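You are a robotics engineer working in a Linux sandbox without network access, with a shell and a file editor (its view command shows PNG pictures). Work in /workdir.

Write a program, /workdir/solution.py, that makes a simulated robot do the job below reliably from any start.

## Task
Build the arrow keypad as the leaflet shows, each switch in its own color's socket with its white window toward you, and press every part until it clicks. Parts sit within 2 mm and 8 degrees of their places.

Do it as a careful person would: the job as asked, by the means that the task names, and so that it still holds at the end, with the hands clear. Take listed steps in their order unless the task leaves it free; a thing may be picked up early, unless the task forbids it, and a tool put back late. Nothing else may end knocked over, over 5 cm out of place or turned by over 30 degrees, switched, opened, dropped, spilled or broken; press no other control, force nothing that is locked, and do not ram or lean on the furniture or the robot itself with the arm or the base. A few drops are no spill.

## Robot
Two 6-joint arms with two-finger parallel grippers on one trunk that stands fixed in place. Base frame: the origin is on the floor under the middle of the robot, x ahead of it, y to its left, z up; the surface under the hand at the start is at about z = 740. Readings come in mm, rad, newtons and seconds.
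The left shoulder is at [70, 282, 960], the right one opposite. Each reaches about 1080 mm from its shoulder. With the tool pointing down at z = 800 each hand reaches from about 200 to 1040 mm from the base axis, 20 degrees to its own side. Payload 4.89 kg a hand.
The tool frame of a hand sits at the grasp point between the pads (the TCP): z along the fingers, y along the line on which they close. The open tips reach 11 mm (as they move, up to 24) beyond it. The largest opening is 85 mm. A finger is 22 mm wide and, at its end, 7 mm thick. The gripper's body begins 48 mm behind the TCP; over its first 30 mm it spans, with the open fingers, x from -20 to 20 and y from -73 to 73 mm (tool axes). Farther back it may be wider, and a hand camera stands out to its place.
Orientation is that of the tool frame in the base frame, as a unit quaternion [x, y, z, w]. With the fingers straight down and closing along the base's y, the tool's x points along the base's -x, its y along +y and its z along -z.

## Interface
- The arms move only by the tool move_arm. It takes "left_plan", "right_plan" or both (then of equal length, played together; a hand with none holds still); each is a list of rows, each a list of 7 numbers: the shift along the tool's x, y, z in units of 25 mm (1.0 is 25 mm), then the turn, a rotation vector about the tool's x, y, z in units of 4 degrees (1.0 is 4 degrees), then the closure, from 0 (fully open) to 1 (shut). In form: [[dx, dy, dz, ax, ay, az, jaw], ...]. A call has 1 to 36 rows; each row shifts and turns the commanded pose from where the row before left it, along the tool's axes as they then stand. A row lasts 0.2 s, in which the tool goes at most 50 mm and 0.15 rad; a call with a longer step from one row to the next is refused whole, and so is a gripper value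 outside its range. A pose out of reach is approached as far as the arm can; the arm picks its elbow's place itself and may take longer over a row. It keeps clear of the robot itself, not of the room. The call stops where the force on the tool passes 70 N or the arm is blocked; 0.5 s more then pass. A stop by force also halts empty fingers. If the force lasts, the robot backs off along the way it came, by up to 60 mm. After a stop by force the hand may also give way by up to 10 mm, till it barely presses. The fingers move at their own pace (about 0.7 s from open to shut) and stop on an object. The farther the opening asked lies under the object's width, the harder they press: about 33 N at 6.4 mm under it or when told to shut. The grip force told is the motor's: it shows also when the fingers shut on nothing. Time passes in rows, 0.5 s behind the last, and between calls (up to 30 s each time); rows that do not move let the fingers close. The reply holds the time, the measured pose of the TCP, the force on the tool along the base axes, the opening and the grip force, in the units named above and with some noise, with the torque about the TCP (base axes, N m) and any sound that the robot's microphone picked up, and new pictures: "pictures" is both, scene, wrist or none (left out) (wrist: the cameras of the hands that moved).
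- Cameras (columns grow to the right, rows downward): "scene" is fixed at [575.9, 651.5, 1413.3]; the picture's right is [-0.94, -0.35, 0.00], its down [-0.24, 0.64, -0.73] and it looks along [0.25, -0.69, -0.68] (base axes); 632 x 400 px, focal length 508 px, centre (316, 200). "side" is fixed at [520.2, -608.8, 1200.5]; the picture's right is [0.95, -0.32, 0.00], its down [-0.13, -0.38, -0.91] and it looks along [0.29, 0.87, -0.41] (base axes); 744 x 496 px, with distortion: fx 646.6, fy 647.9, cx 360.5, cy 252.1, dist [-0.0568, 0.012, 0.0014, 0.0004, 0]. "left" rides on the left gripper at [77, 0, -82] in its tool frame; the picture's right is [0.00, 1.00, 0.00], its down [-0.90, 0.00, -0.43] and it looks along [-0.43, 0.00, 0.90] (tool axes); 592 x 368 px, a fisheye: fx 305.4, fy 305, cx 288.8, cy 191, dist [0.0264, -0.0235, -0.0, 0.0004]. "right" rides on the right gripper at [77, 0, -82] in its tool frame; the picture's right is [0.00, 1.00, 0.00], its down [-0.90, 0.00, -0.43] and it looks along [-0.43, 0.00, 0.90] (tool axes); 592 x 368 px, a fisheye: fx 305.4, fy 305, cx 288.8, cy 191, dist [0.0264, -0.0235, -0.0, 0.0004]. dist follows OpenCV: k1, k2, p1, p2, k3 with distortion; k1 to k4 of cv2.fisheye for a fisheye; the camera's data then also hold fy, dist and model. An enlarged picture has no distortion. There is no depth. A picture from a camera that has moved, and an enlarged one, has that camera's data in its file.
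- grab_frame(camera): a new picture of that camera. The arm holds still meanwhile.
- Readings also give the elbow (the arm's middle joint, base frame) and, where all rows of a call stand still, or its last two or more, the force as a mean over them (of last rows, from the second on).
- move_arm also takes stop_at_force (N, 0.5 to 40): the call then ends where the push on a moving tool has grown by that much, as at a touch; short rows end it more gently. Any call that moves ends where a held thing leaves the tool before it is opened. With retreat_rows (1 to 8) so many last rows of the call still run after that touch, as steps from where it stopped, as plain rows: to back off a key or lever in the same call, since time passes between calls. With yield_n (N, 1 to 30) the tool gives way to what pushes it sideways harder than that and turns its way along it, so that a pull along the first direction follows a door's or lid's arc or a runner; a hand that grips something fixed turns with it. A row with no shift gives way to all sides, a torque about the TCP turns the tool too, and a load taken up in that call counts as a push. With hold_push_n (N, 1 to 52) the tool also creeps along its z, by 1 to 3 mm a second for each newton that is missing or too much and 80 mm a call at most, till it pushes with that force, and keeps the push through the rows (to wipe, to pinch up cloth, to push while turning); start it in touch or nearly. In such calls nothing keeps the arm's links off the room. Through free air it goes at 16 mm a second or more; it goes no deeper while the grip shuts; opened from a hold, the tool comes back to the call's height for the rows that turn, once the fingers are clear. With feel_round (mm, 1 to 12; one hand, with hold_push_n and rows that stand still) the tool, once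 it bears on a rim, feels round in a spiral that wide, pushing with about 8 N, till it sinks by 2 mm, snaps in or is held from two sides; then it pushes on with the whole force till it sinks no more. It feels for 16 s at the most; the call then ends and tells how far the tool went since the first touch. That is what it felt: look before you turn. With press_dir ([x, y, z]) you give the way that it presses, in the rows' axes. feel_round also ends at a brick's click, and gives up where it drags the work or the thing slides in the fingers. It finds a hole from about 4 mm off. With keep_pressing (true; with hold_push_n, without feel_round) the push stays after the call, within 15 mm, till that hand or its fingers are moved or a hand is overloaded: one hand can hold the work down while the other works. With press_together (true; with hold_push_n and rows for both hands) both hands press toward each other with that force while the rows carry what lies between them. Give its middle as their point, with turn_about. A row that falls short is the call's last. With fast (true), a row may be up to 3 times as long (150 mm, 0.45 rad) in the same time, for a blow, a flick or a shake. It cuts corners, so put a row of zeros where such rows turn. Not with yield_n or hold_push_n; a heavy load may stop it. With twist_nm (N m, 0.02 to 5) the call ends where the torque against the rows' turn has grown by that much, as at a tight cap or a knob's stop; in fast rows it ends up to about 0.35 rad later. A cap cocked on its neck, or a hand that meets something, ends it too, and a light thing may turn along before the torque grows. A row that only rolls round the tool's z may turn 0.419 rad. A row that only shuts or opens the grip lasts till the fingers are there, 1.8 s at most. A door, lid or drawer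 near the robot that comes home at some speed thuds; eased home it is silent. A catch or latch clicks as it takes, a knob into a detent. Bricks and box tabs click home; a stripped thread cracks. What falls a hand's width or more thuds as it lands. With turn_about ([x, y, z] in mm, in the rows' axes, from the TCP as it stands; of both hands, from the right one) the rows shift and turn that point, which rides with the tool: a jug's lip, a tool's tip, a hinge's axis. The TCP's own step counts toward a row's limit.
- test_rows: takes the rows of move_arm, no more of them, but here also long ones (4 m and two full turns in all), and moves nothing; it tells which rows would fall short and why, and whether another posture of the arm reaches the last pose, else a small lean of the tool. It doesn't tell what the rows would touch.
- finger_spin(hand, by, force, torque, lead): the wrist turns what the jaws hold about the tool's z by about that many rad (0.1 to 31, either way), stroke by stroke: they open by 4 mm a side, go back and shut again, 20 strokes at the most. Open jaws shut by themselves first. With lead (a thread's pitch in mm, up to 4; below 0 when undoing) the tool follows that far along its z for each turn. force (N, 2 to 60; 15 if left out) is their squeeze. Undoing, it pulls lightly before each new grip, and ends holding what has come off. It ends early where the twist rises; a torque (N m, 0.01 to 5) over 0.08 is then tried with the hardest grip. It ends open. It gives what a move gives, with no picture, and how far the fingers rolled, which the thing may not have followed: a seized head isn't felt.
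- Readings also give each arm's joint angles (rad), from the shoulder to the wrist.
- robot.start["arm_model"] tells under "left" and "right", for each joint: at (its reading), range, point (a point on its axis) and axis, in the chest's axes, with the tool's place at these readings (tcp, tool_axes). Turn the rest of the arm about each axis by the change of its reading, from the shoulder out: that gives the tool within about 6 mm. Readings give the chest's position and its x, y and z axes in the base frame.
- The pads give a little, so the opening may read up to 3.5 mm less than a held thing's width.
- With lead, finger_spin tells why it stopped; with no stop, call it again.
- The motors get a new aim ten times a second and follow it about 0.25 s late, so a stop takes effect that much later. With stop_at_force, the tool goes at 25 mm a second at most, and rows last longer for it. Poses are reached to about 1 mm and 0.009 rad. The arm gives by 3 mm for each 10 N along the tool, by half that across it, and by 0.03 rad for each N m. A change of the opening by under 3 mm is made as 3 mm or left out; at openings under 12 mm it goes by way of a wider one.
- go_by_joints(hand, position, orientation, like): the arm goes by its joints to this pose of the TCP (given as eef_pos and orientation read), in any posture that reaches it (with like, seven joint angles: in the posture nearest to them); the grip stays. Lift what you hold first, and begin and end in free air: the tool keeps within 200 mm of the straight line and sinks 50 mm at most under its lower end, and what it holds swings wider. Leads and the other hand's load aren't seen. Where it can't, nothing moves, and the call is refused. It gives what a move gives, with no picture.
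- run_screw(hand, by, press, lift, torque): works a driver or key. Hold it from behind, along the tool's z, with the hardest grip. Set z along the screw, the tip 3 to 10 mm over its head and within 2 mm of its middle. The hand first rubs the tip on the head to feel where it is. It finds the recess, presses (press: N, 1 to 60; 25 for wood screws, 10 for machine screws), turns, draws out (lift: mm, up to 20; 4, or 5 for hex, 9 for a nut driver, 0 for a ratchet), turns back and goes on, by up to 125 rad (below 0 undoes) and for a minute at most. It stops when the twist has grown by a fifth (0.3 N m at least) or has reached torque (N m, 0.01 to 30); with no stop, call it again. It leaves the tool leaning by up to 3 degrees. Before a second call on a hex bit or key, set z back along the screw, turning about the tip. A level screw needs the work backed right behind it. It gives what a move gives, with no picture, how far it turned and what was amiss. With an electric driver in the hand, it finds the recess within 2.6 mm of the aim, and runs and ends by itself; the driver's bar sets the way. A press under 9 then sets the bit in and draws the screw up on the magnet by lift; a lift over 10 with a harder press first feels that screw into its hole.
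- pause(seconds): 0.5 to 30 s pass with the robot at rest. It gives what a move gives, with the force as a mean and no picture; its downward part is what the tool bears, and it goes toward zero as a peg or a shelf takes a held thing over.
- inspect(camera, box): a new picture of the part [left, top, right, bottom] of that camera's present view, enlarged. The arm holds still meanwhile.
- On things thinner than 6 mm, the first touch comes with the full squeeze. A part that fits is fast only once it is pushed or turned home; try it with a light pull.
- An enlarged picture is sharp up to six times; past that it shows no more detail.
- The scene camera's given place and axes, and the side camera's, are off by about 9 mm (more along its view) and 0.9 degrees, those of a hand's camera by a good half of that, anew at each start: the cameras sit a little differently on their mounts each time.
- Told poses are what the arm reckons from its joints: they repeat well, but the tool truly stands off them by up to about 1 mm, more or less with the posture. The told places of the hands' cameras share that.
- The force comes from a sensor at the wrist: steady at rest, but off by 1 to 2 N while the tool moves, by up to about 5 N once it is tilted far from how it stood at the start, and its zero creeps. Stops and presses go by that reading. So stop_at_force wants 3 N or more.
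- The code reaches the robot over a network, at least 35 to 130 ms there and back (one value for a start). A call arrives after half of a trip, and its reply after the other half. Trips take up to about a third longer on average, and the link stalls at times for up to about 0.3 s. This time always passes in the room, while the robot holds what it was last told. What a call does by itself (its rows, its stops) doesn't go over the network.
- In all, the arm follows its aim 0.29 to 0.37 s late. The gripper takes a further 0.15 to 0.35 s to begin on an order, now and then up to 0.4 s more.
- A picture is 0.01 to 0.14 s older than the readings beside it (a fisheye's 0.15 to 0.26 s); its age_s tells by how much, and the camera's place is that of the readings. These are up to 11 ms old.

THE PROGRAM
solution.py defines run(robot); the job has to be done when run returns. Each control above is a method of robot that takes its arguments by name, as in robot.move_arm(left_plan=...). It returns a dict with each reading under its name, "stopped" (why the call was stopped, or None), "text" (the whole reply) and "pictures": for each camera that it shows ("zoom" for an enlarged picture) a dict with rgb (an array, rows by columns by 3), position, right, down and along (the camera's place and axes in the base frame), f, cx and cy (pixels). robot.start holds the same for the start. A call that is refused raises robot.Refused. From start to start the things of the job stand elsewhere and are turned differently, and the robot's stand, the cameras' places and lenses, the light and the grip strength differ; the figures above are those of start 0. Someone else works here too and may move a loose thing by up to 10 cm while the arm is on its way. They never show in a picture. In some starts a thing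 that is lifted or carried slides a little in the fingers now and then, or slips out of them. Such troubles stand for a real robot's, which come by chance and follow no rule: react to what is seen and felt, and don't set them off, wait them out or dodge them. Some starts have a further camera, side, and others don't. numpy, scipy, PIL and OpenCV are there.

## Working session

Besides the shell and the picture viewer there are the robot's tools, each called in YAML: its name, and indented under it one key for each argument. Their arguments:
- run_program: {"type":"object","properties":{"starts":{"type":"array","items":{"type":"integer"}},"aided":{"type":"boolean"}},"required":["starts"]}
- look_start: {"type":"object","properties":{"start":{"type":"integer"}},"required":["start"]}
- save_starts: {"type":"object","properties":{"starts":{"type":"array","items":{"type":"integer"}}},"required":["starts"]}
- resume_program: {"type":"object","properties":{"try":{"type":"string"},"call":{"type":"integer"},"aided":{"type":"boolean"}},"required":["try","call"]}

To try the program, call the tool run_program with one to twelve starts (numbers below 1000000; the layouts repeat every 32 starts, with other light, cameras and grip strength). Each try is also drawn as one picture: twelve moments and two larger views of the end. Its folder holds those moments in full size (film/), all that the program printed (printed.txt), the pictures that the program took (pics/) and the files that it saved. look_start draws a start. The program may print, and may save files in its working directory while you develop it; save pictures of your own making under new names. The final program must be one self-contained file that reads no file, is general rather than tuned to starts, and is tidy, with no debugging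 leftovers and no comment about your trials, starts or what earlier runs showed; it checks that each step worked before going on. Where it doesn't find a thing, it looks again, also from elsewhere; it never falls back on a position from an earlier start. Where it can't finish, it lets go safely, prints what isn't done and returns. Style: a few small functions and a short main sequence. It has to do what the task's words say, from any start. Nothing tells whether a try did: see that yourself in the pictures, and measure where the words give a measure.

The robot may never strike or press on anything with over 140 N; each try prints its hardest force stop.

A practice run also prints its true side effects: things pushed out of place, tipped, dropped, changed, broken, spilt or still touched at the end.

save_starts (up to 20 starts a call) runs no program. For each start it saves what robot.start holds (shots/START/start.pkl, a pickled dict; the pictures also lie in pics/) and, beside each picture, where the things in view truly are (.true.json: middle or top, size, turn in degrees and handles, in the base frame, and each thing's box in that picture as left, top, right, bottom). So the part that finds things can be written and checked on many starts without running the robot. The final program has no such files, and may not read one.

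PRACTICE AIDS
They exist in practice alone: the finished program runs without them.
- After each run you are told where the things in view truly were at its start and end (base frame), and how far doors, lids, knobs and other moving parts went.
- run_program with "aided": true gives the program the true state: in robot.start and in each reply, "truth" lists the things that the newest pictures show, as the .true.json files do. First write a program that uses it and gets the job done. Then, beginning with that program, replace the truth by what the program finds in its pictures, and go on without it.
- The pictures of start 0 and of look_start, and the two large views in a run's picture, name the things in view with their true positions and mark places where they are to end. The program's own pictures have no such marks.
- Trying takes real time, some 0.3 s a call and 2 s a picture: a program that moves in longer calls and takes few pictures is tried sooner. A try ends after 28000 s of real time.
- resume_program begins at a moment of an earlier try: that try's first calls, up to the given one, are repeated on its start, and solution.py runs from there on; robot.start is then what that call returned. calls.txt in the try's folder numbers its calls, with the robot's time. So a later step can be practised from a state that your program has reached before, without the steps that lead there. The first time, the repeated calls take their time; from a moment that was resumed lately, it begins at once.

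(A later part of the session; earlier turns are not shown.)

View /workdir/v/a.png

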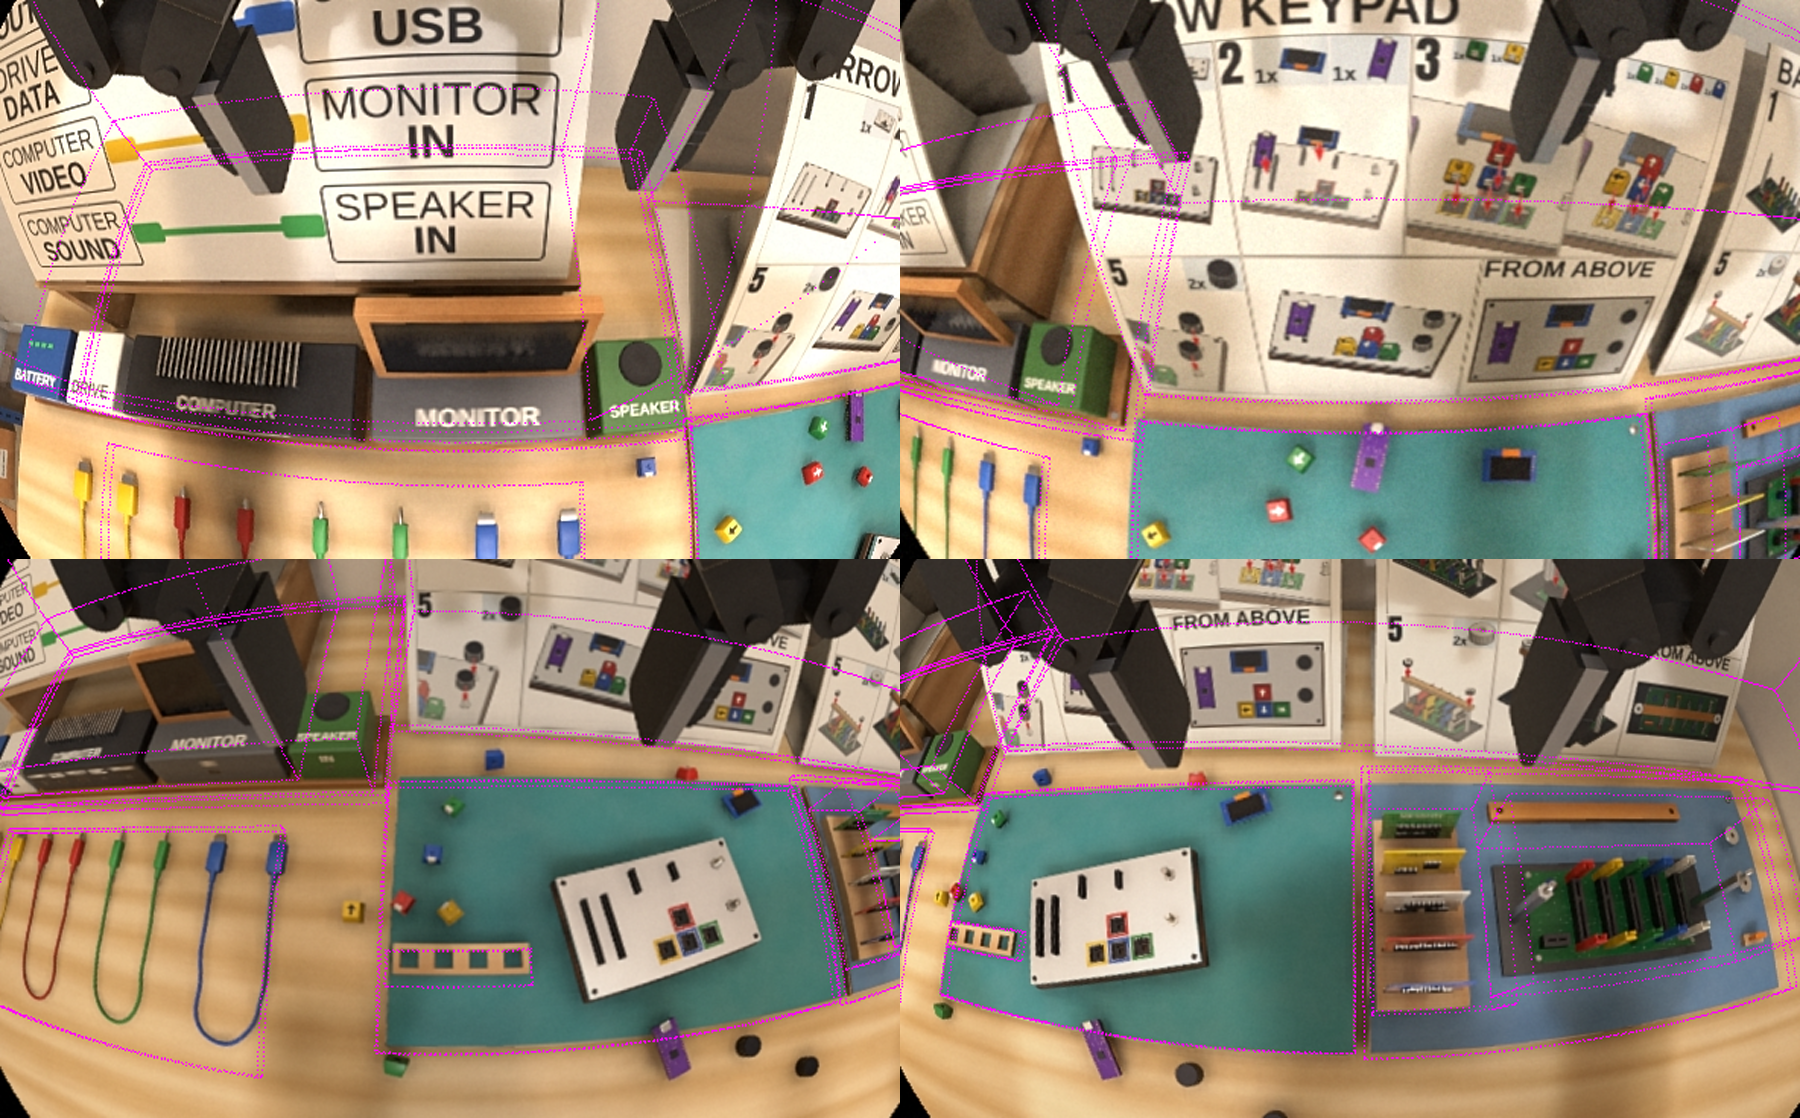

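```bash
cd /workdir && ls && wc -l src/* && cat src/a_geom.py src/b_kit.py
```

```text
__pycache__
case_fit.pkl
case_fit2.pkl
collect.py
dev.py
exp1.py
exp2.py
exp3.py
m_c3.py
m_case.py
m_case2.py
m_dims.py
m_fing.py
m_k.py
m_o.py
m_rec.py
m_s.py
m_x.py
mont.py
mounts.pkl
pics
rb.py
runs
shapes0.py
shots
solution.py
src
start0
tools.py
v
  147 src/a_geom.py
   54 src/b_kit.py
  265 src/c_vision.py
  135 src/d_hand.py
   62 src/e_parts.py
  219 src/f_bench.py
  882 total
import itertools
import re

import cv2
import numpy as np
from scipy.spatial import ConvexHull
from scipy.spatial.transform import Rotation

X, Y, Z = np.eye(3)
TABLE, MAT = 740.0, 750.0


# ---------------------------------------------------------------- poses (4 x 4, mm)

def shift(x=0.0, y=0.0, z=0.0):
    T = np.eye(4)
    T[:3, 3] = x, y, z
    return T


def turn(axis, degrees):
    T = np.eye(4)
    T[:3, :3] = cv2.Rodrigues(np.radians(degrees) * np.asarray(axis, float))[0]
    return T


def inv(T):
    return np.linalg.inv(T)


def apply(T, points):
    return np.asarray(points, float) @ T[:3, :3].T + T[:3, 3]


def rotated(T):
    """The turn of a pose without its shift."""
    return shift(*-T[:3, 3]) @ T


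def unit(v):
    return v / (np.linalg.norm(v, axis=-1, keepdims=True) + 1e-12)


def nudge(T, step):
    """T shifted by step[:3] and turned about its own origin by step[3:] (rad), in base axes."""
    out = shift(*(T[:3, 3] + step[:3]))
    out[:3, :3] = cv2.Rodrigues(step[3:])[0] @ T[:3, :3]
    return out


def gap(A, B):
    """The step that nudges A onto B."""
    return np.r_[B[:3, 3] - A[:3, 3], Rotation.from_matrix(B[:3, :3] @ A[:3, :3].T).as_rotvec()]


def apart(A, B):
    """Distance (mm) and angle (degrees) between two poses."""
    step = gap(A, B)
    return np.linalg.norm(step[:3]), np.degrees(np.linalg.norm(step[3:]))


def angle(a, b):
    return np.degrees(np.arccos(np.clip(unit(a) @ unit(b), -1, 1)))


def tilt_of(T):
    return angle(T[:3, 2], Z)


def yaw_of(T):
    return np.degrees(np.arctan2(T[1, 0] - T[0, 1], T[0, 0] + T[1, 1]))


# ---------------------------------------------------------------- shapes

def box(x0, x1, y0, y1, z0, z1):
    return np.array(list(itertools.product((x0, x1), (y0, y1), (z0, z1))), float)


def squares(*levels, bevel=0.0):
    """A stack of (half width, height) squares, with cut corners."""
    return np.array([(sx * (w - a), sy * (w - b), z) for w, z in levels for a, b in ((bevel, 0), (0, bevel))
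                     for sx in (-1, 1) for sy in (-1, 1)], float)


def discs(*levels, at=(0, 0), sides=24):
    """A stack of (radius, height) circles."""
    angles = np.arange(sides) * 2 * np.pi / sides
    return np.array([(at[0] + r * np.cos(a), at[1] + r * np.sin(a), z) for r, z in levels for a in angles])


class Model:
    """A rigid thing made of convex pieces, each given as (colour, corners)."""

    def __init__(self, pieces, spacing=0.8):
        self.pieces = pieces
        self.colours = np.array([colour for colour, _ in pieces] + ["none"])
        self.corners = np.vstack([corners for _, corners in pieces])
        self.centre = (self.corners.min(0) + self.corners.max(0)) / 2
        self.radius = np.linalg.norm(self.corners - self.centre, axis=1).max()
        planes, edges = [], []
        for index, (_, corners) in enumerate(pieces):
            hull = ConvexHull(corners)
            normals = hull.equations[:, :3]
            planes.append(np.unique(hull.equations.round(5) + 0.0, axis=0))
            for face, k in itertools.product(range(len(normals)), range(3)):
                other = hull.neighbors[face, k]
                if other > face and normals[face] @ normals[other] < 0.9999:
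                    a, b = corners[np.delete(hull.simplices[face], k)]
                    count = int(round(np.linalg.norm(b - a) / spacing))
                    edges += [np.r_[a + (b - a) * (i + 0.5) / count, unit(b - a), normals[face], normals[other], index]
                              for i in range(count)]
        self.planes = np.vstack(planes).astype(np.float32)
        self.first_plane = np.cumsum([0] + [len(p) for p in planes[:-1]])
        self.edges = np.array(edges).reshape(-1, 13)

    def distance(self, T, points):
        """Roughly how far each point lies outside the thing (below 0: inside)."""
        heights = self.planes[:, :3] @ apply(inv(T), points).T + self.planes[:, 3:]
        return np.maximum.reduceat(heights, self.first_plane).min(0)

    def cast(self, T, eye, targets):
        """For each ray from eye through a target: the piece met first (-1 for none) and its distance."""
        back = inv(T)
        eye = apply(back, eye)
        slope = self.planes[:, :3] @ unit(apply(back, targets) - eye).T.astype(np.float32) + 1e-9
        reach = -(self.planes[:, :3] @ eye.astype(np.float32) + self.planes[:, 3])[:, None] / slope
        enter = np.maximum.reduceat(np.where(slope < 0, reach, 0), self.first_plane)
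        leave = np.minimum.reduceat(np.where(slope > 0, reach, np.inf), self.first_plane)
        enter[enter >= leave] = np.inf
        distance = enter.min(0)
        return np.where(np.isfinite(distance), enter.argmin(0), -1), distance

    def outline(self, T, eye):
        """Points on the visible colour borders and creases, with outward normals and the colours on both sides."""
        ray = self.edges[:, :3] - apply(inv(T), eye)
        first, second = (ray * self.edges[:, 6:9]).sum(1), (ray * self.edges[:, 9:12]).sum(1)
        crease = (first < 0) & (second < 0) & ((self.edges[:, 6:9] * self.edges[:, 9:12]).sum(1) < 0.5)
        use = (first * second < 0) | crease
        edges, crease = self.edges[use], crease[use]
        normal = unit(np.cross(edges[:, 3:6], ray[use]))
        normal *= np.where((normal * (edges[:, 6:9] + edges[:, 9:12])).sum(1) < 0, -1, 1)[:, None]
        points, normal = apply(T, edges[:, :3]), normal @ T[:3, :3].T
        inner, outer = self.cast(T, eye, np.vstack([points - 0.15 * normal, points + 0.35 * normal]))[0].reshape(2, -1)
        keep = (inner == edges[:, 12]) & np.where(crease, outer == inner, self.colours[inner] != self.colours[outer])
        keep &= self.colours[inner] != "rough"
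        return points[keep], normal[keep], self.colours[inner[keep]], self.colours[outer[keep]]


# ---------------------------------------------------------------- the kit (X right, Y back, Z up, as on the leaflet)

SOCKETS = {"blue": (12, -30), "red": (12, -8), "yellow": (-10, -30), "green": (34, -30)}
ARROWS = {"blue": 180, "red": 0, "yellow": 90, "green": -90}
SHAFTS = (64, 28), (64, -12)
DISPLAY_AT, CONTROLLER_AT = (-2, 31), (-60, 0)
STRIPS = [box(x - 2.2, x + 2.2, y - half, y + half, 0, 8.5)
          for x, y, half in ((-68.89, 0, 26.8), (-51.11, 0, 26.8), (-21, 31, 10.25), (17, 31, 7.7))]
CASE_HEIGHT = 20


def case_pieces():
    pieces = [("white", box(-84, 84, -50, 50, -0.1, 0)), ("rough", box(-86, 86, -52, 52, -CASE_HEIGHT, -0.1))]
    for colour, place in SOCKETS.items():
        pieces += [(colour, squares((10.4, 0), (10.4, 0.02)) + (*place, 0)),
                   ("white", squares((8, 0), (8, 0.04)) + (*place, 0))]
    pieces += [("black", strip) for strip in STRIPS]
    pieces += [("black", discs((2.5, 0), (2.5, 0.5), at=at, sides=12)) for at in itertools.product((-79, 79), (-45, 45))]
    return pieces + [("rough", discs((3, 0), (3, 13), at=at, sides=8)) for at in SHAFTS]


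def switch_pieces(colour):
    return [(colour, squares((7.8, 0), (7.8, 2.5), (5.92, 6.7))),
            (colour, box(-2, 2, -0.6, 0.6, 6, 10.3)), (colour, box(-0.6, 0.6, -2, 2, 6, 10.3)),
            ("white", box(-3.05, 3.05, -7.25, -4.55, 2.5, 6.85)),
            ("black", squares((6.97, 0), (6.97, -3.1), (5.7, -5))),
            ("rough", discs((2, -4), (2, -7.3), (1.2, -8.3), sides=8))]


def keycap_pieces(colour):
    head = np.array([(x, y, z) for x, y in ((-4.5, 0), (4.5, 0), (0, 5.25)) for z in (11.99, 12.15)])
    arrow = [apply(turn(Z, ARROWS[colour]), corners) for corners in (head, box(-1.33, 1.33, -5, 0, 11.99, 12.15))]
    return ([(colour, squares((8.95, 0), (8.95, 4), (6.67, 12), bevel=0.9))]
            + [("black" if colour == "yellow" else "white", corners) for corners in arrow])


def knob_pieces():
    return [("black", discs((9.6, 0.05), (10, 0.6), (10, 15.2), (9.6, 15.8))), ("bore", discs((3.1, 0), (3.1, 1), sides=12))]


def display_pieces():
    return [("blue", box(-22, 22, -13, 13, 0, 1.5)), ("blue", box(-16.45, 16.45, -7.45, 11.45, 1, 3.9)),
            ("black", box(-16.5, 16.5, -7.5, 11.5, 3.85, 3.95)), ("orange", box(-7, 7, -13.1, -7.5, 1.5, 2.8)),
            ("rough", box(-20.3, -17.8, -8.9, 8.9, -2.5, 0)), ("rough", box(17.8, 20.3, -6.4, 6.4, -2.5, 0)),
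            ("rough", box(-19.4, -18.7, -8, 8, -8.4, 0)), ("rough", box(18.7, 19.4, -5.4, 5.4, -8.4, 0))]


def controller_pieces():
    return [("purple", box(-10.5, 10.5, -25.6, 25.6, 0, 1.5)), ("black", box(-3.6, 3.6, -7.6, -0.4, 1, 2.6)),
            ("silver", box(-4.35, 4.35, 19.5, 26.5, 1, 4.4))] + [
        ("rough", box(x - half, x + half, -24.1 - half, 24.1 + half, -depth, 0))
        for x in (-8.89, 8.89) for half, depth in ((1.27, 2.5), (0.35, 8.4))]
```

```bash
cd /workdir && cat src/c_vision.py
```

```text
# ---------------------------------------------------------------- pictures

def colour_masks(rgb):
    """A soft 0..1 picture for each colour of the kit."""
    smooth = cv2.GaussianBlur(rgb, (0, 0), 0.8) + 8
    r, b = np.log(smooth[..., 0] / smooth[..., 1]), np.log(smooth[..., 2] / smooth[..., 1])
    dark = np.log(np.interp(r, (-0.3, -0.12, 0.2, 0.4), (42, 84, 84, 68)) / smooth.max(2)).astype(np.float32)

    def all_of(*margins):
        return np.clip(0.5 + 4 * np.minimum.reduce(margins), 0, 1)

    return {"red": all_of(r - 0.62, b + 0.5 + 0.3 * (r - 1)),
            "yellow": all_of(-0.8 - b, 0.5 - r, r + 0.1),
            "orange": all_of(r - 0.35, 0.85 - r, -0.65 - b),
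            "green": all_of(-0.2 - r, -0.36 - b),
            "blue": all_of(b - 0.17, 0.12 - r),
            "purple": all_of(b - 0.15, r - 0.12),
            "teal": all_of(-0.18 - r, b + 0.3, 0.15 - b),
            "white": all_of(-0.5 * dark - 0.05, r + 0.12, 0.24 - r, b + 0.25, 0.12 - b),
            "black": all_of(0.5 * dark, 0.55 - r, b + 0.58, 0.25 - b, 0.75 + r + b)}


class View:
    """A picture with its camera's corrected pose and the things known to block it."""

    def __init__(self, picture, tool, mount, blockers=()):
        self.lens, self.tool, self.camera = picture, tool, tool @ CAMERA @ mount
        self.rgb = picture["rgb"].astype(np.float32)
        self.masks = colour_masks(self.rgb)
        self.tones = np.log(cv2.GaussianBlur(self.rgb, (0, 0), 0.8) + 25)
        self.blockers = list(blockers)

    @property
    def eye(self):
        return self.camera[:3, 3]

    def read(self, image, points):
        """The image's values where the points (rows x columns x 3) show."""
        uv = project(self.lens, self.camera, points).astype(np.float32)
        return cv2.remap(image, uv, None, cv2.INTER_LINEAR)

    def shows(self, points):
        """Which points lie inside the picture and unblocked."""
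        uv = project(self.lens, self.camera, points)
        seen = ((uv > 4) & (uv < np.array(self.rgb.shape[1::-1]) - 5)).all(-1)
        distance = np.linalg.norm(points - self.eye, axis=-1)
        for model, T in self.blockers:
            if seen.any():
                seen[seen] = model.cast(T, self.eye, points[seen])[1] > distance[seen]
        return seen

    def screen(self, centre, radius, count):
        """A square grid of points around centre that faces the camera."""
        across = unit(np.cross(self.camera[:3, 1], centre - self.eye))
        down = unit(np.cross(centre - self.eye, across))
        steps = np.linspace(-radius, radius, count)
        return centre + steps[:, None, None] * down + steps[None, :, None] * across


def told_camera(picture):
    T = shift(*picture["position"])
    T[:3, :3] = Rotation.from_matrix(np.column_stack([picture[k] for k in ("right", "down", "along")])).as_matrix()
    return T


def project(lens, camera, points):
    local = apply(inv(camera), points)
    if lens.get("model") == "fisheye":
        radius = np.hypot(local[..., 0], local[..., 1]) + 1e-9
        angle = np.arctan2(radius, local[..., 2])
        scale = angle * np.polyval([*lens["dist"][::-1], 1], angle ** 2) / radius
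    else:
        scale = 1 / np.maximum(local[..., 2], 1)
    return local[..., :2] * scale[..., None] * (lens["f"], lens.get("fy", lens["f"])) + (lens["cx"], lens["cy"])


# ---------------------------------------------------------------- fitting models to pictures

def falls(profiles):
    """By how much each profile falls at each of its inner samples."""
    total = np.cumsum(profiles, axis=1)
    return (2 * total[:, 5:-5] - total[:, :-10] - total[:, 10:]) / 5


def trace(view, model, T, span):
    """Seeks the model's edges within span mm: points, normals, offsets found (mm), weights, which are borders."""
    points, normals, inner, outer = model.outline(T, view.eye)
    keep = view.shows(points - 0.3 * normals) & view.shows(points + 0.4 * normals)
    points, normals, inner, outer = points[keep], normals[keep], inner[keep], outer[keep]
    if not len(points):
        return points, normals, np.zeros(0), np.zeros(0), np.zeros(0, bool)
    pixel = np.linalg.norm(points - view.eye, axis=1) / view.lens["f"]
    steps = np.maximum(span, 6 * pixel)[:, None] * np.linspace(-1.25, 1.25, 41)
    lines = points[:, None] + steps[..., None] * normals[:, None]
    border, profile = inner != outer, np.zeros(steps.shape)
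    for sign, side in ((-1, outer), (1, inner)):
        for colour in set(side[border]) & set(view.masks):
            use = border & (side == colour)
            profile[use] += sign * view.read(view.masks[colour], lines[use])
    contrast = np.linalg.norm(falls(view.read(view.tones, lines)), axis=2)
    strength = 0.5 * np.tanh(1.5 * falls(profile)) + 0.7 * contrast / (contrast + 0.2)
    best = (strength * np.exp(-0.5 * np.linspace(-0.9, 0.9, 31) ** 2)).argmax(1)
    rows = np.arange(len(points))
    offsets = (steps[rows, best + 5] + steps[rows, best + 6]) / 2
    for _ in range(2 if span < 1 else 0):
        steps = offsets[:, None] + pixel[:, None] * np.linspace(-4, 4, 17)
        colours = view.read(view.rgb, points[:, None] + steps[..., None] * normals[:, None])
        colours -= colours[:, -2:].mean(1, keepdims=True)
        change = colours[:, :2].mean(1, keepdims=True)
        inside = np.clip((colours * change).sum(2) / ((change ** 2).sum(2) + 1e-6), 0, 1)
        offsets += (inside.sum(1) / 2 - 4.25) * pixel
    return points, normals, offsets, np.clip(2 * strength[rows, best] - 0.35, 0, 1), border


def refine(views, model, T, spans=(3, 2, 1.2, 0.7, 0.5), trust=(30, 60), calibrate=False):
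    """Fits the model's pose to the views; returns it with the share of its borders that were found.

    trust: how far off T may be (mm, degrees). calibrate: the views' common camera mount is fitted as well.
    """
    start, shifts, found = T, np.zeros((len(views), 3)), 0.0
    mount = np.repeat([10, 0.03], 3) * (1 if calibrate else 1e-5)
    slack = np.full(shifts.size, 0.3 if len(views) > 1 else 1e-3)
    prior = np.r_[np.broadcast_to(trust[0], 3), np.radians(np.broadcast_to(trust[1], 3)), mount, slack] ** -2.0
    for span in spans:
        traced = []
        for i, view in enumerate(views):
            points, normals, *rest = trace(view, model, shift(*shifts[i]) @ T, span)
            row = np.zeros((len(points), len(prior)))
            row[:, :3] = row[:, 12 + 3 * i:15 + 3 * i] = normals
            row[:, 3:6] = np.cross(points - T[:3, 3], normals)
            row[:, 6:9] = -normals @ view.camera[:3, :3]
            row[:, 9:12] = -np.cross(points - view.eye, normals) @ view.camera[:3, :3]
            traced.append((row, *rest))
        rows, offsets, weights, border = map(np.concatenate, zip(*traced))
        step, home = np.zeros(len(prior)), np.r_[gap(T, start), np.zeros(6), -shifts.ravel()]
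        for scale in span * np.array([1, 0.5, 0.3, 0.2]):
            weight = weights / (1 + ((offsets - rows @ step) / scale) ** 2) ** 2 / (0.6 * span) ** 2
            step = np.linalg.solve(rows.T @ (rows * weight[:, None]) + np.diag(prior),
                                   rows.T @ (weight * offsets) + prior * home)
        T, shifts = nudge(T, step[:6]), shifts + step[12:].reshape(-1, 3)
        for view in views if calibrate else ():
            view.camera = view.camera @ nudge(np.eye(4), step[6:12])
        hits = np.minimum(2 * weights, 1) * (abs(offsets - rows @ step) < 0.2 + 0.15 * span)
        found = hits[border].sum() / max(border.sum(), 20)
    return T, found


def best_of(fits):
    return max(fits, key=lambda fit: fit[1])


class Patch:
    """The blob of given colours that a view shows nearest to a place, on a coarse grid of points."""

    def __init__(self, view, colours, place, radius):
        self.view, self.colours = view, colours
        grid = view.screen(place, radius, 36)
        self.points = grid.reshape(-1, 3)
        self.seen = view.shows(self.points)
        self.mask = (sum(view.read(view.masks[colour], grid) for colour in colours).ravel() > 0.5) & self.seen
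        count, labels = cv2.connectedComponents(self.mask.reshape(36, 36).astype(np.uint8))
        nearness = np.exp(-2 * np.sum((self.points - place) ** 2, axis=1) / radius ** 2)
        self.blob = self.mask & (labels.ravel() == np.bincount(labels.ravel(), nearness * self.mask, count).argmax())

    def drawn(self, model, T):
        return np.isin(model.colours, self.colours)[model.cast(T, self.view.eye, self.points)[0]] & self.seen

    def overlap(self, model, T):
        drawn = self.drawn(model, T)
        return (drawn & self.mask).sum() / max((drawn | self.blob).sum(), 1)


def crossing(patches, masks, near):
    """The point nearest to the rays through the middles of the masks."""
    across, total = 0.002 * np.eye(3), 0.002 * near
    for patch, mask in zip(patches, masks):
        if mask.any():
            ray = unit(patch.points[mask].mean(0) - patch.view.eye)
            across, total = across + np.eye(3) - np.outer(ray, ray), total + patch.view.eye - ray * (ray @ patch.view.eye)
    return np.linalg.solve(across, total)


def attitudes(symmetry, upright):
    """Turns that cover all ways in which a thing can stand or lie, to within some 15 degrees."""
    leans = [np.eye(4)] if upright else [turn(Z, 137.5 * i) @ turn(Y, np.degrees(np.arccos(1 - (2 * i + 1) / 70)))
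                                         for i in range(70)]
    return [lean @ turn(Z, spin) for lean in leans for spin in np.arange(0, symmetry, 10 if upright else 22.5)]


def recognise(views, part, place):
    """The pose of a part that the views show near a place, and how well it fits them (0 to 1)."""
    model, reach = part.model, part.model.radius + 5
    for radius in (reach + 8, reach):
        patches = [Patch(view, part.colours, place, radius) for view in views]
        if not any(patch.blob.any() for patch in patches):
            return shift(*place), 0.0
        place = crossing(patches, [patch.blob for patch in patches], place)

    def overlap(T):
        return np.mean([patch.overlap(model, T) for patch in patches])

    def fitted(T, *options):
        T, found = refine(views, model, T, *options)
        return T, (found + overlap(T)) / 2 - 0.05 * max(TABLE - 2 - apply(T, model.corners)[:, 2].min(), 0)

    best = shift(*place), 0.0
    for upright, count, trust in ((True, 2, (30, (0.05, 0.05, 60))), (False, 10, (30, 60))):
        guesses = [shift(*place) @ T @ shift(*-model.centre) for T in attitudes(part.symmetry, upright)]
        guesses = [shift(*place - crossing(patches, [p.drawn(model, T) for p in patches], place)) @ T for T in guesses]
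        guesses = sorted(guesses, key=overlap)[-count:]
        if overlap(guesses[-1]) < 0.3:
            continue
        fits = sorted((fitted(T, (reach / 7, 2, 1.2, 0.7), trust) for T in guesses), key=lambda fit: -fit[1])
        T, score = best_of(fitted(T @ twin, (1.5, 1, 0.7, 0.5), trust) for T, _ in fits[:3] for twin in part.twins)
        best = best_of([best, (T, score + 0.03 * upright)])
        if best[1] > 0.88:
            break
    return best


# ---------------------------------------------------------------- the table seen from above

CELL = 2.0
PLAN = np.stack(np.meshgrid(np.arange(280, 1100, CELL), np.arange(-600, 600, CELL), [0.0], indexing="ij"), -1)[:, :, 0]


def plan(views, height):
    """The colour masks of the views laid on the plane at a height, the nearer camera counting for more."""
    points = PLAN + height * Z
    weights = [view.shows(points) * (np.linalg.norm(points - view.eye, axis=-1) / 400) ** -8 for view in views]
    return {colour: (sum(weight * view.read(view.masks[colour], points) for view, weight in zip(views, weights))
                     / (sum(weights) + 1e-6)).astype(np.float32) for colour in views[0].masks}


def match(views, height, probes, yaws, blur, allowed=1.0):
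    """The level pose at which the (colour, weight, x, y) probes find most of their colours."""
    masks = {colour: cv2.GaussianBlur(mask, (0, 0), blur / CELL) for colour, mask in plan(views, height).items()}
    fits = []
    for yaw in yaws:
        score = 0
        for colour, weight, x, y in probes:
            rows, columns, _ = apply(turn(Z, yaw), (x, y, 0)) / CELL
            score += weight * cv2.warpAffine(masks[colour], np.array([[1, 0, -columns], [0, 1, -rows]]), PLAN.shape[1::-1])
        score = score * allowed / sum(max(probe[1], 0) for probe in probes)
        fits.append((shift(*PLAN.reshape(-1, 3)[score.argmax()] + height * Z) @ turn(Z, yaw), score.max()))
    return best_of(fits)


def blobs(views, colours):
    """Places where the views show patches of the colours that are as large as a part, with their colours."""
    found = []
    for view in views:
        masks = plan([view], MAT + 3)
        for colour in colours:
            count, _, stats, middles = cv2.connectedComponentsWithStats(cv2.morphologyEx(
                (masks[colour] > 0.5).astype(np.uint8), cv2.MORPH_OPEN, np.ones((5, 5) if colour == "black" else (2, 2))))
            for (*_, width, length, area), (column, row) in zip(stats[1:], middles[1:]):
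                if area * CELL ** 2 > 30 and max(width, length) * CELL < 80:
                    place = PLAN[0, 0] + (row * CELL, column * CELL, MAT + 3)
                    found.append((colour == "black", np.linalg.norm(place - view.eye), tuple(place), colour))
    places = []
    for *_, place, colour in sorted(found):
        if all(np.linalg.norm(place - other) > (14 if colour in (its, "black") else 6) for other, its in places):
            places.append((np.array(place), colour))
    return places
```

```bash
cd /workdir && cat src/d_hand.py src/e_parts.py
```

```text
# ---------------------------------------------------------------- the arms

DOWN = turn(Y, 180)
CAMERA_LEAN = 25.47
CAMERA = shift(77, 0, -82) @ turn(Y, -CAMERA_LEAN) @ turn(Z, 90)
UPPER_ARM, FOREARM, SIDE_STEP, WRIST_LINK, TOOL_LENGTH = 425, 392, 134, 100, 242
PAD = [(side * (6.5 + 4.5 * np.cos(a)), 4.5 * np.sin(a) - 4.5) for side in (-1, 1) for a in np.radians([0, 30, 60, 90])]
FINGER = Model([("rough", np.array([(x, y, z) for x, z in PAD + [(-11, -37.5), (11, -37.5)] for y in (0, 7)])),
                ("rough", np.vstack([box(-7.1, 7.1, 5, 11, -40, -6.7), box(-7.1, 7.1, 5, 13.4, -40, -9.2)])),
                ("rough", box(-14, 14, 3, 30, -80, -36))], spacing=2.5)
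FINGER_BALLS = np.array([(*point, 0.8) for point in FINGER.edges[:, :3] if point[2] > -26] + [(0, 15, -42, 21)])
BODY_BALLS = np.array([(0, side * y, z, r) for side in (-1, 1) for y, z, r in ((38, -42, 25), (54, -70, 27), (20, -68, 28))]
                      + [(0, 0, -105, 45), (0, 0, -140, 47), (-40, 0, -100, 31), (82, 0, -102, 26), (52, 0, -112, 25),
                         (0, 0, -190, 52), (0, 0, -TOOL_LENGTH, 68)])


def tip_of(opening):
    """How far the fingertips reach beyond the TCP."""
    return 24.2 - (opening - 9) ** 2 / 430


class Hand:
    """One arm: its reach, its moves and its camera."""

    def __init__(self, robot, side):
        self.robot, self.side, self.reply = robot, side, robot.start
        self.shoulder = np.add(robot.start["chest position"], robot.start["arm_model"][side]["point"][0])
        self.aim, self.jaw, self.mount = self.pose, 0.0, np.eye(4)
        self.clicks = 0

    @property
    def pose(self):
        T = shift(*self.reply[self.side + "_eef_pos"])
        T[:3, :3] = Rotation.from_quat(self.reply[self.side + "_orientation"]).as_matrix()
        return T

    @property
    def opening(self):
        return self.reply[self.side + "_width"]

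    def wrist(self, place, direction):
        """For a TCP place and tool direction: the wrist's frame at zero roll, and the arm plane's normal."""
        centre = place - TOOL_LENGTH * direction
        out = centre - self.shoulder
        side_step = SIDE_STEP * np.sign(self.shoulder[1])
        heading = np.arctan2(out[1], out[0]) + np.arcsin(np.clip(side_step / np.hypot(*out[:2]), -1, 1))
        normal = np.array([-np.sin(heading), np.cos(heading), 0])
        back = unit(np.cross(normal, direction))
        T = shift(*centre)
        T[:3, :3] = np.column_stack([back, np.cross(direction, back), direction])
        return T, normal

    def roll(self, T):
        """The last joint's angle in degrees."""
        return yaw_of(inv(self.wrist(T[:3, 3], T[:3, 2])[0]) @ T)

    def stretch(self, T):
        """The arm's length in use as a share of the whole; over 1 where a joint would near its end."""
        wrist, normal = self.wrist(T[:3, 3], T[:3, 2])
        if abs(yaw_of(inv(wrist) @ T)) > 169 or abs(normal @ T[:3, 2]) > 0.86:
            return 2.0
        out = apply(wrist, WRIST_LINK * X) - self.shoulder
        length = np.linalg.norm(out - normal * (out @ normal))
        return length / (UPPER_ARM + FOREARM - 8) if length > 200 else 2.0

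    def balls(self, T, opening):
        """Centres and radii of balls that enclose the fingers, the gripper and the wrist, with a margin."""
        finger = FINGER_BALLS + (0, opening / 2, tip_of(opening), 0)
        balls = np.vstack([finger, finger * (1, -1, 1, 1), BODY_BALLS])
        wrist, normal = self.wrist(T[:3, 3], T[:3, 2])
        joint = apply(wrist, WRIST_LINK * X) + np.outer((-90, 0, 90), normal)
        return np.vstack([apply(T, balls[:, :3]), joint]), np.r_[balls[:, 3], 70, 70, 70]

    def path(self, start, goal, step=45.0):
        """Poses, one a row, along a straight line, rolling the way that the last joint allows."""
        rolls = self.roll(start), self.roll(goal)
        turning = abs(rolls[1] - rolls[0]) + angle(start[:3, 2], goal[:3, 2])
        count = int(max(apart(start, goal)[0] / step, turning / 7)) + 1
        while True:
            poses = []
            for s in np.linspace(0, 1, count + 1):
                between = (1 - s) * start + s * goal
                wrist = self.wrist(between[:3, 3], unit(between[:3, 2]))[0]
                poses.append(wrist @ shift(z=TOOL_LENGTH) @ turn(Z, (1 - s) * rolls[0] + s * rolls[1]))
            if max(apart(a, b)[1] for a, b in zip(poses, poses[1:])) < 8.3:
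                return poses[1:]
            count += 1

    def play(self, poses, **options):
        """Runs the poses as rows. Returns whether all of them ran."""
        for first in range(0, len(poses), 36):
            chunk = [self.aim] + poses[first:first + 36]
            steps = [gap(np.eye(4), inv(a) @ b) for a, b in zip(chunk, chunk[1:])]
            rows = [[*(s[:3] / 25).tolist(), *(np.degrees(s[3:]) / 4).tolist(), self.jaw] for s in steps]
            self.reply = self.robot.move_arm(**{self.side + "_plan": rows}, **options)
            self.clicks += len(re.findall(r"heard:.*(?:snap|click)", self.reply["text"]))
            miss = apart(self.pose, chunk[-1])[0]
            if self.reply["stopped"] or miss > 15:
                self.aim = self.pose
                return False
            self.aim = nudge(chunk[-1], np.clip(miss / 1.2, 0.3, 1) * gap(chunk[-1], self.pose))
        return True

    def move(self, *goals, step=45.0, **options):
        poses = [self.aim]
        for goal in goals:
            poses += self.path(poses[-1], goal, step)
        return self.play(poses[1:] + poses[-1:] * 3, **options)

    def grip(self, opening):
        """Moves the fingers alone, and waits for them."""
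        self.open_to(opening)
        self.play([self.aim] * 4)

    def open_to(self, opening):
        """Sets the opening that the next rows ask for."""
        self.jaw = float(np.clip(1 - opening / 85.2, 0, 1))

    def picture(self, point=None, radius=0):
        """The camera's whole picture, or an enlarged one of radius mm around point."""
        if point is None:
            picture = self.robot.grab_frame(camera=self.side)["pictures"][self.side]
        else:
            lens, camera = self.robot.start["pictures"][self.side], self.pose @ CAMERA @ self.mount
            size = np.array(lens["rgb"].shape[1::-1])
            half = np.clip(lens["f"] * radius / np.linalg.norm(point - camera[:3, 3]), 50, size[1] / 2)
            middle = np.clip(project(lens, camera, np.asarray(point, float)), half, size - half)
            box = np.r_[middle - half, middle + half].round().astype(int).tolist()
            picture = self.robot.inspect(camera=self.side, box=box)["pictures"]["zoom"]
        tool = told_camera(picture) @ inv(CAMERA)
        tool[:3, 3] = self.pose[:3, 3]
        finger = shift(0, self.opening / 2, tip_of(self.opening))
        return View(picture, tool, self.mount, [(FINGER, tool @ turn(Z, a) @ finger) for a in (0, 180)])


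# ---------------------------------------------------------------- the parts and how to hold them

class Part:
    """A thing of the kit.

    faces: (direction in degrees, width) of each pair of faces to grip, which span the heights in band about middle;
    tips: the height of the fingertips in a straight grip; rests: tilts at which it may be set down, best first;
    seat: its place on the case; entry: how far above that it meets its socket; top: the height to press on.
    """

    def __init__(self, name, colours, pieces, symmetry, faces, band, tips, rests=(0,), seat=(0, 0, 0), entry=0, top=0,
                 middle=(0, 0), spacing=0.7):
        self.name, self.colours, self.model, self.symmetry = name, colours.split(), Model(pieces, spacing), symmetry
        self.faces, self.band, self.tips, self.middle, self.rests = faces, band, tips, middle, rests
        self.seat, self.entry, self.top = shift(*seat), entry, top
        self.round = symmetry == 1
        self.twins = ([np.eye(4), shift(z=top) @ turn(X, 180)] if self.round
                      else [turn(Z, a) for a in range(0, 360, symmetry)])
        self.needs, self.pose, self.done = None, None, False

    @property
    def centre(self):
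        return apply(self.pose, self.model.centre)

    def straight_grips(self):
        """Tool poses in the part's frame with the fingers along its axis, each with the width that they close on."""
        return [(shift(*self.middle, self.tips + tip_of(width)) @ turn(Z, direction + side) @ DOWN, width)
                for direction, width in self.faces for side in (-90, 90)]

    def slanted_grips(self):
        """Grips from all round the closing line, each with its width and the share of the faces that it covers."""
        face = np.array([(x, 0, z) for x in np.linspace(-6, 6, 7) * (not self.round) for z in np.linspace(*self.band, 5)])
        for (straight, width), pitch in itertools.product(self.straight_grips(), np.arange(-180, 180, 6)):
            base = shift(*self.middle, np.mean(self.band)) @ rotated(straight) @ turn(Y, pitch)
            if (self.pose @ base)[2, 2] > -0.4:
                continue
            x, _, z = apply(turn(Y, -pitch), face - np.mean(self.band) * Z).T
            for across, deep in itertools.product((-9, -6, -3, 0, 3, 6, 9), (1, 2.5, 4, 6)):
                inside = np.hypot(np.maximum(abs(x - across) - 6.5, 0), np.maximum(z - deep + 4.5, 0)) < 4.2
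                if inside.mean() > 0.3:
                    yield base @ shift(across, 0, deep - tip_of(width)), width, inside.mean()


def make_case():
    return Part("case", "white", case_pieces(), 360, [(0, 42.4)], (2, 8.5), 1.8, middle=DISPLAY_AT, spacing=1.5)


def make_parts():
    """The parts in the leaflet's order."""
    modules = [Part("display", "blue black orange", display_pieces(), 180, [(90, 26), (0, 44)], (0, 1.5), -1.8,
                    (0, 90), (*DISPLAY_AT, 10.8), 5.9, 3.95),
               Part("controller", "purple black", controller_pieces(), 180, [(0, 21), (90, 51.2)], (0, 1.5), -1.5,
                    (0, 90), (*CONTROLLER_AT, 10.8), 5.9, 2.6)]
    switches = [Part(f"{colour} switch", colour, switch_pieces(colour), 90, [(0, 15.6), (90, 15.6)], (0, 2.5), -1.2,
                     (0, 75), (*place, 0), 8.3, 10.3) for colour, place in SOCKETS.items()]
    keycaps = [Part(f"{colour} keycap", colour, keycap_pieces(colour), 90, [(0, 18), (90, 18)], (0, 4), 1.3,
                    (0, 12, 24, 105), (*place, 7), 3.3, 12.1) for colour, place in SOCKETS.items()]
    knobs = [Part(f"{name} knob", "black", knob_pieces(), 1, [(a, 20) for a in range(0, 180, 30)], (2, 14), 4,
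                  (0, 10, 90), (*place, 3), 10, 15.8) for name, place in zip(("back", "front"), SHAFTS)]
    for keycap, switch in zip(keycaps, switches):
        keycap.needs = switch
    return modules + switches + keycaps + knobs
```

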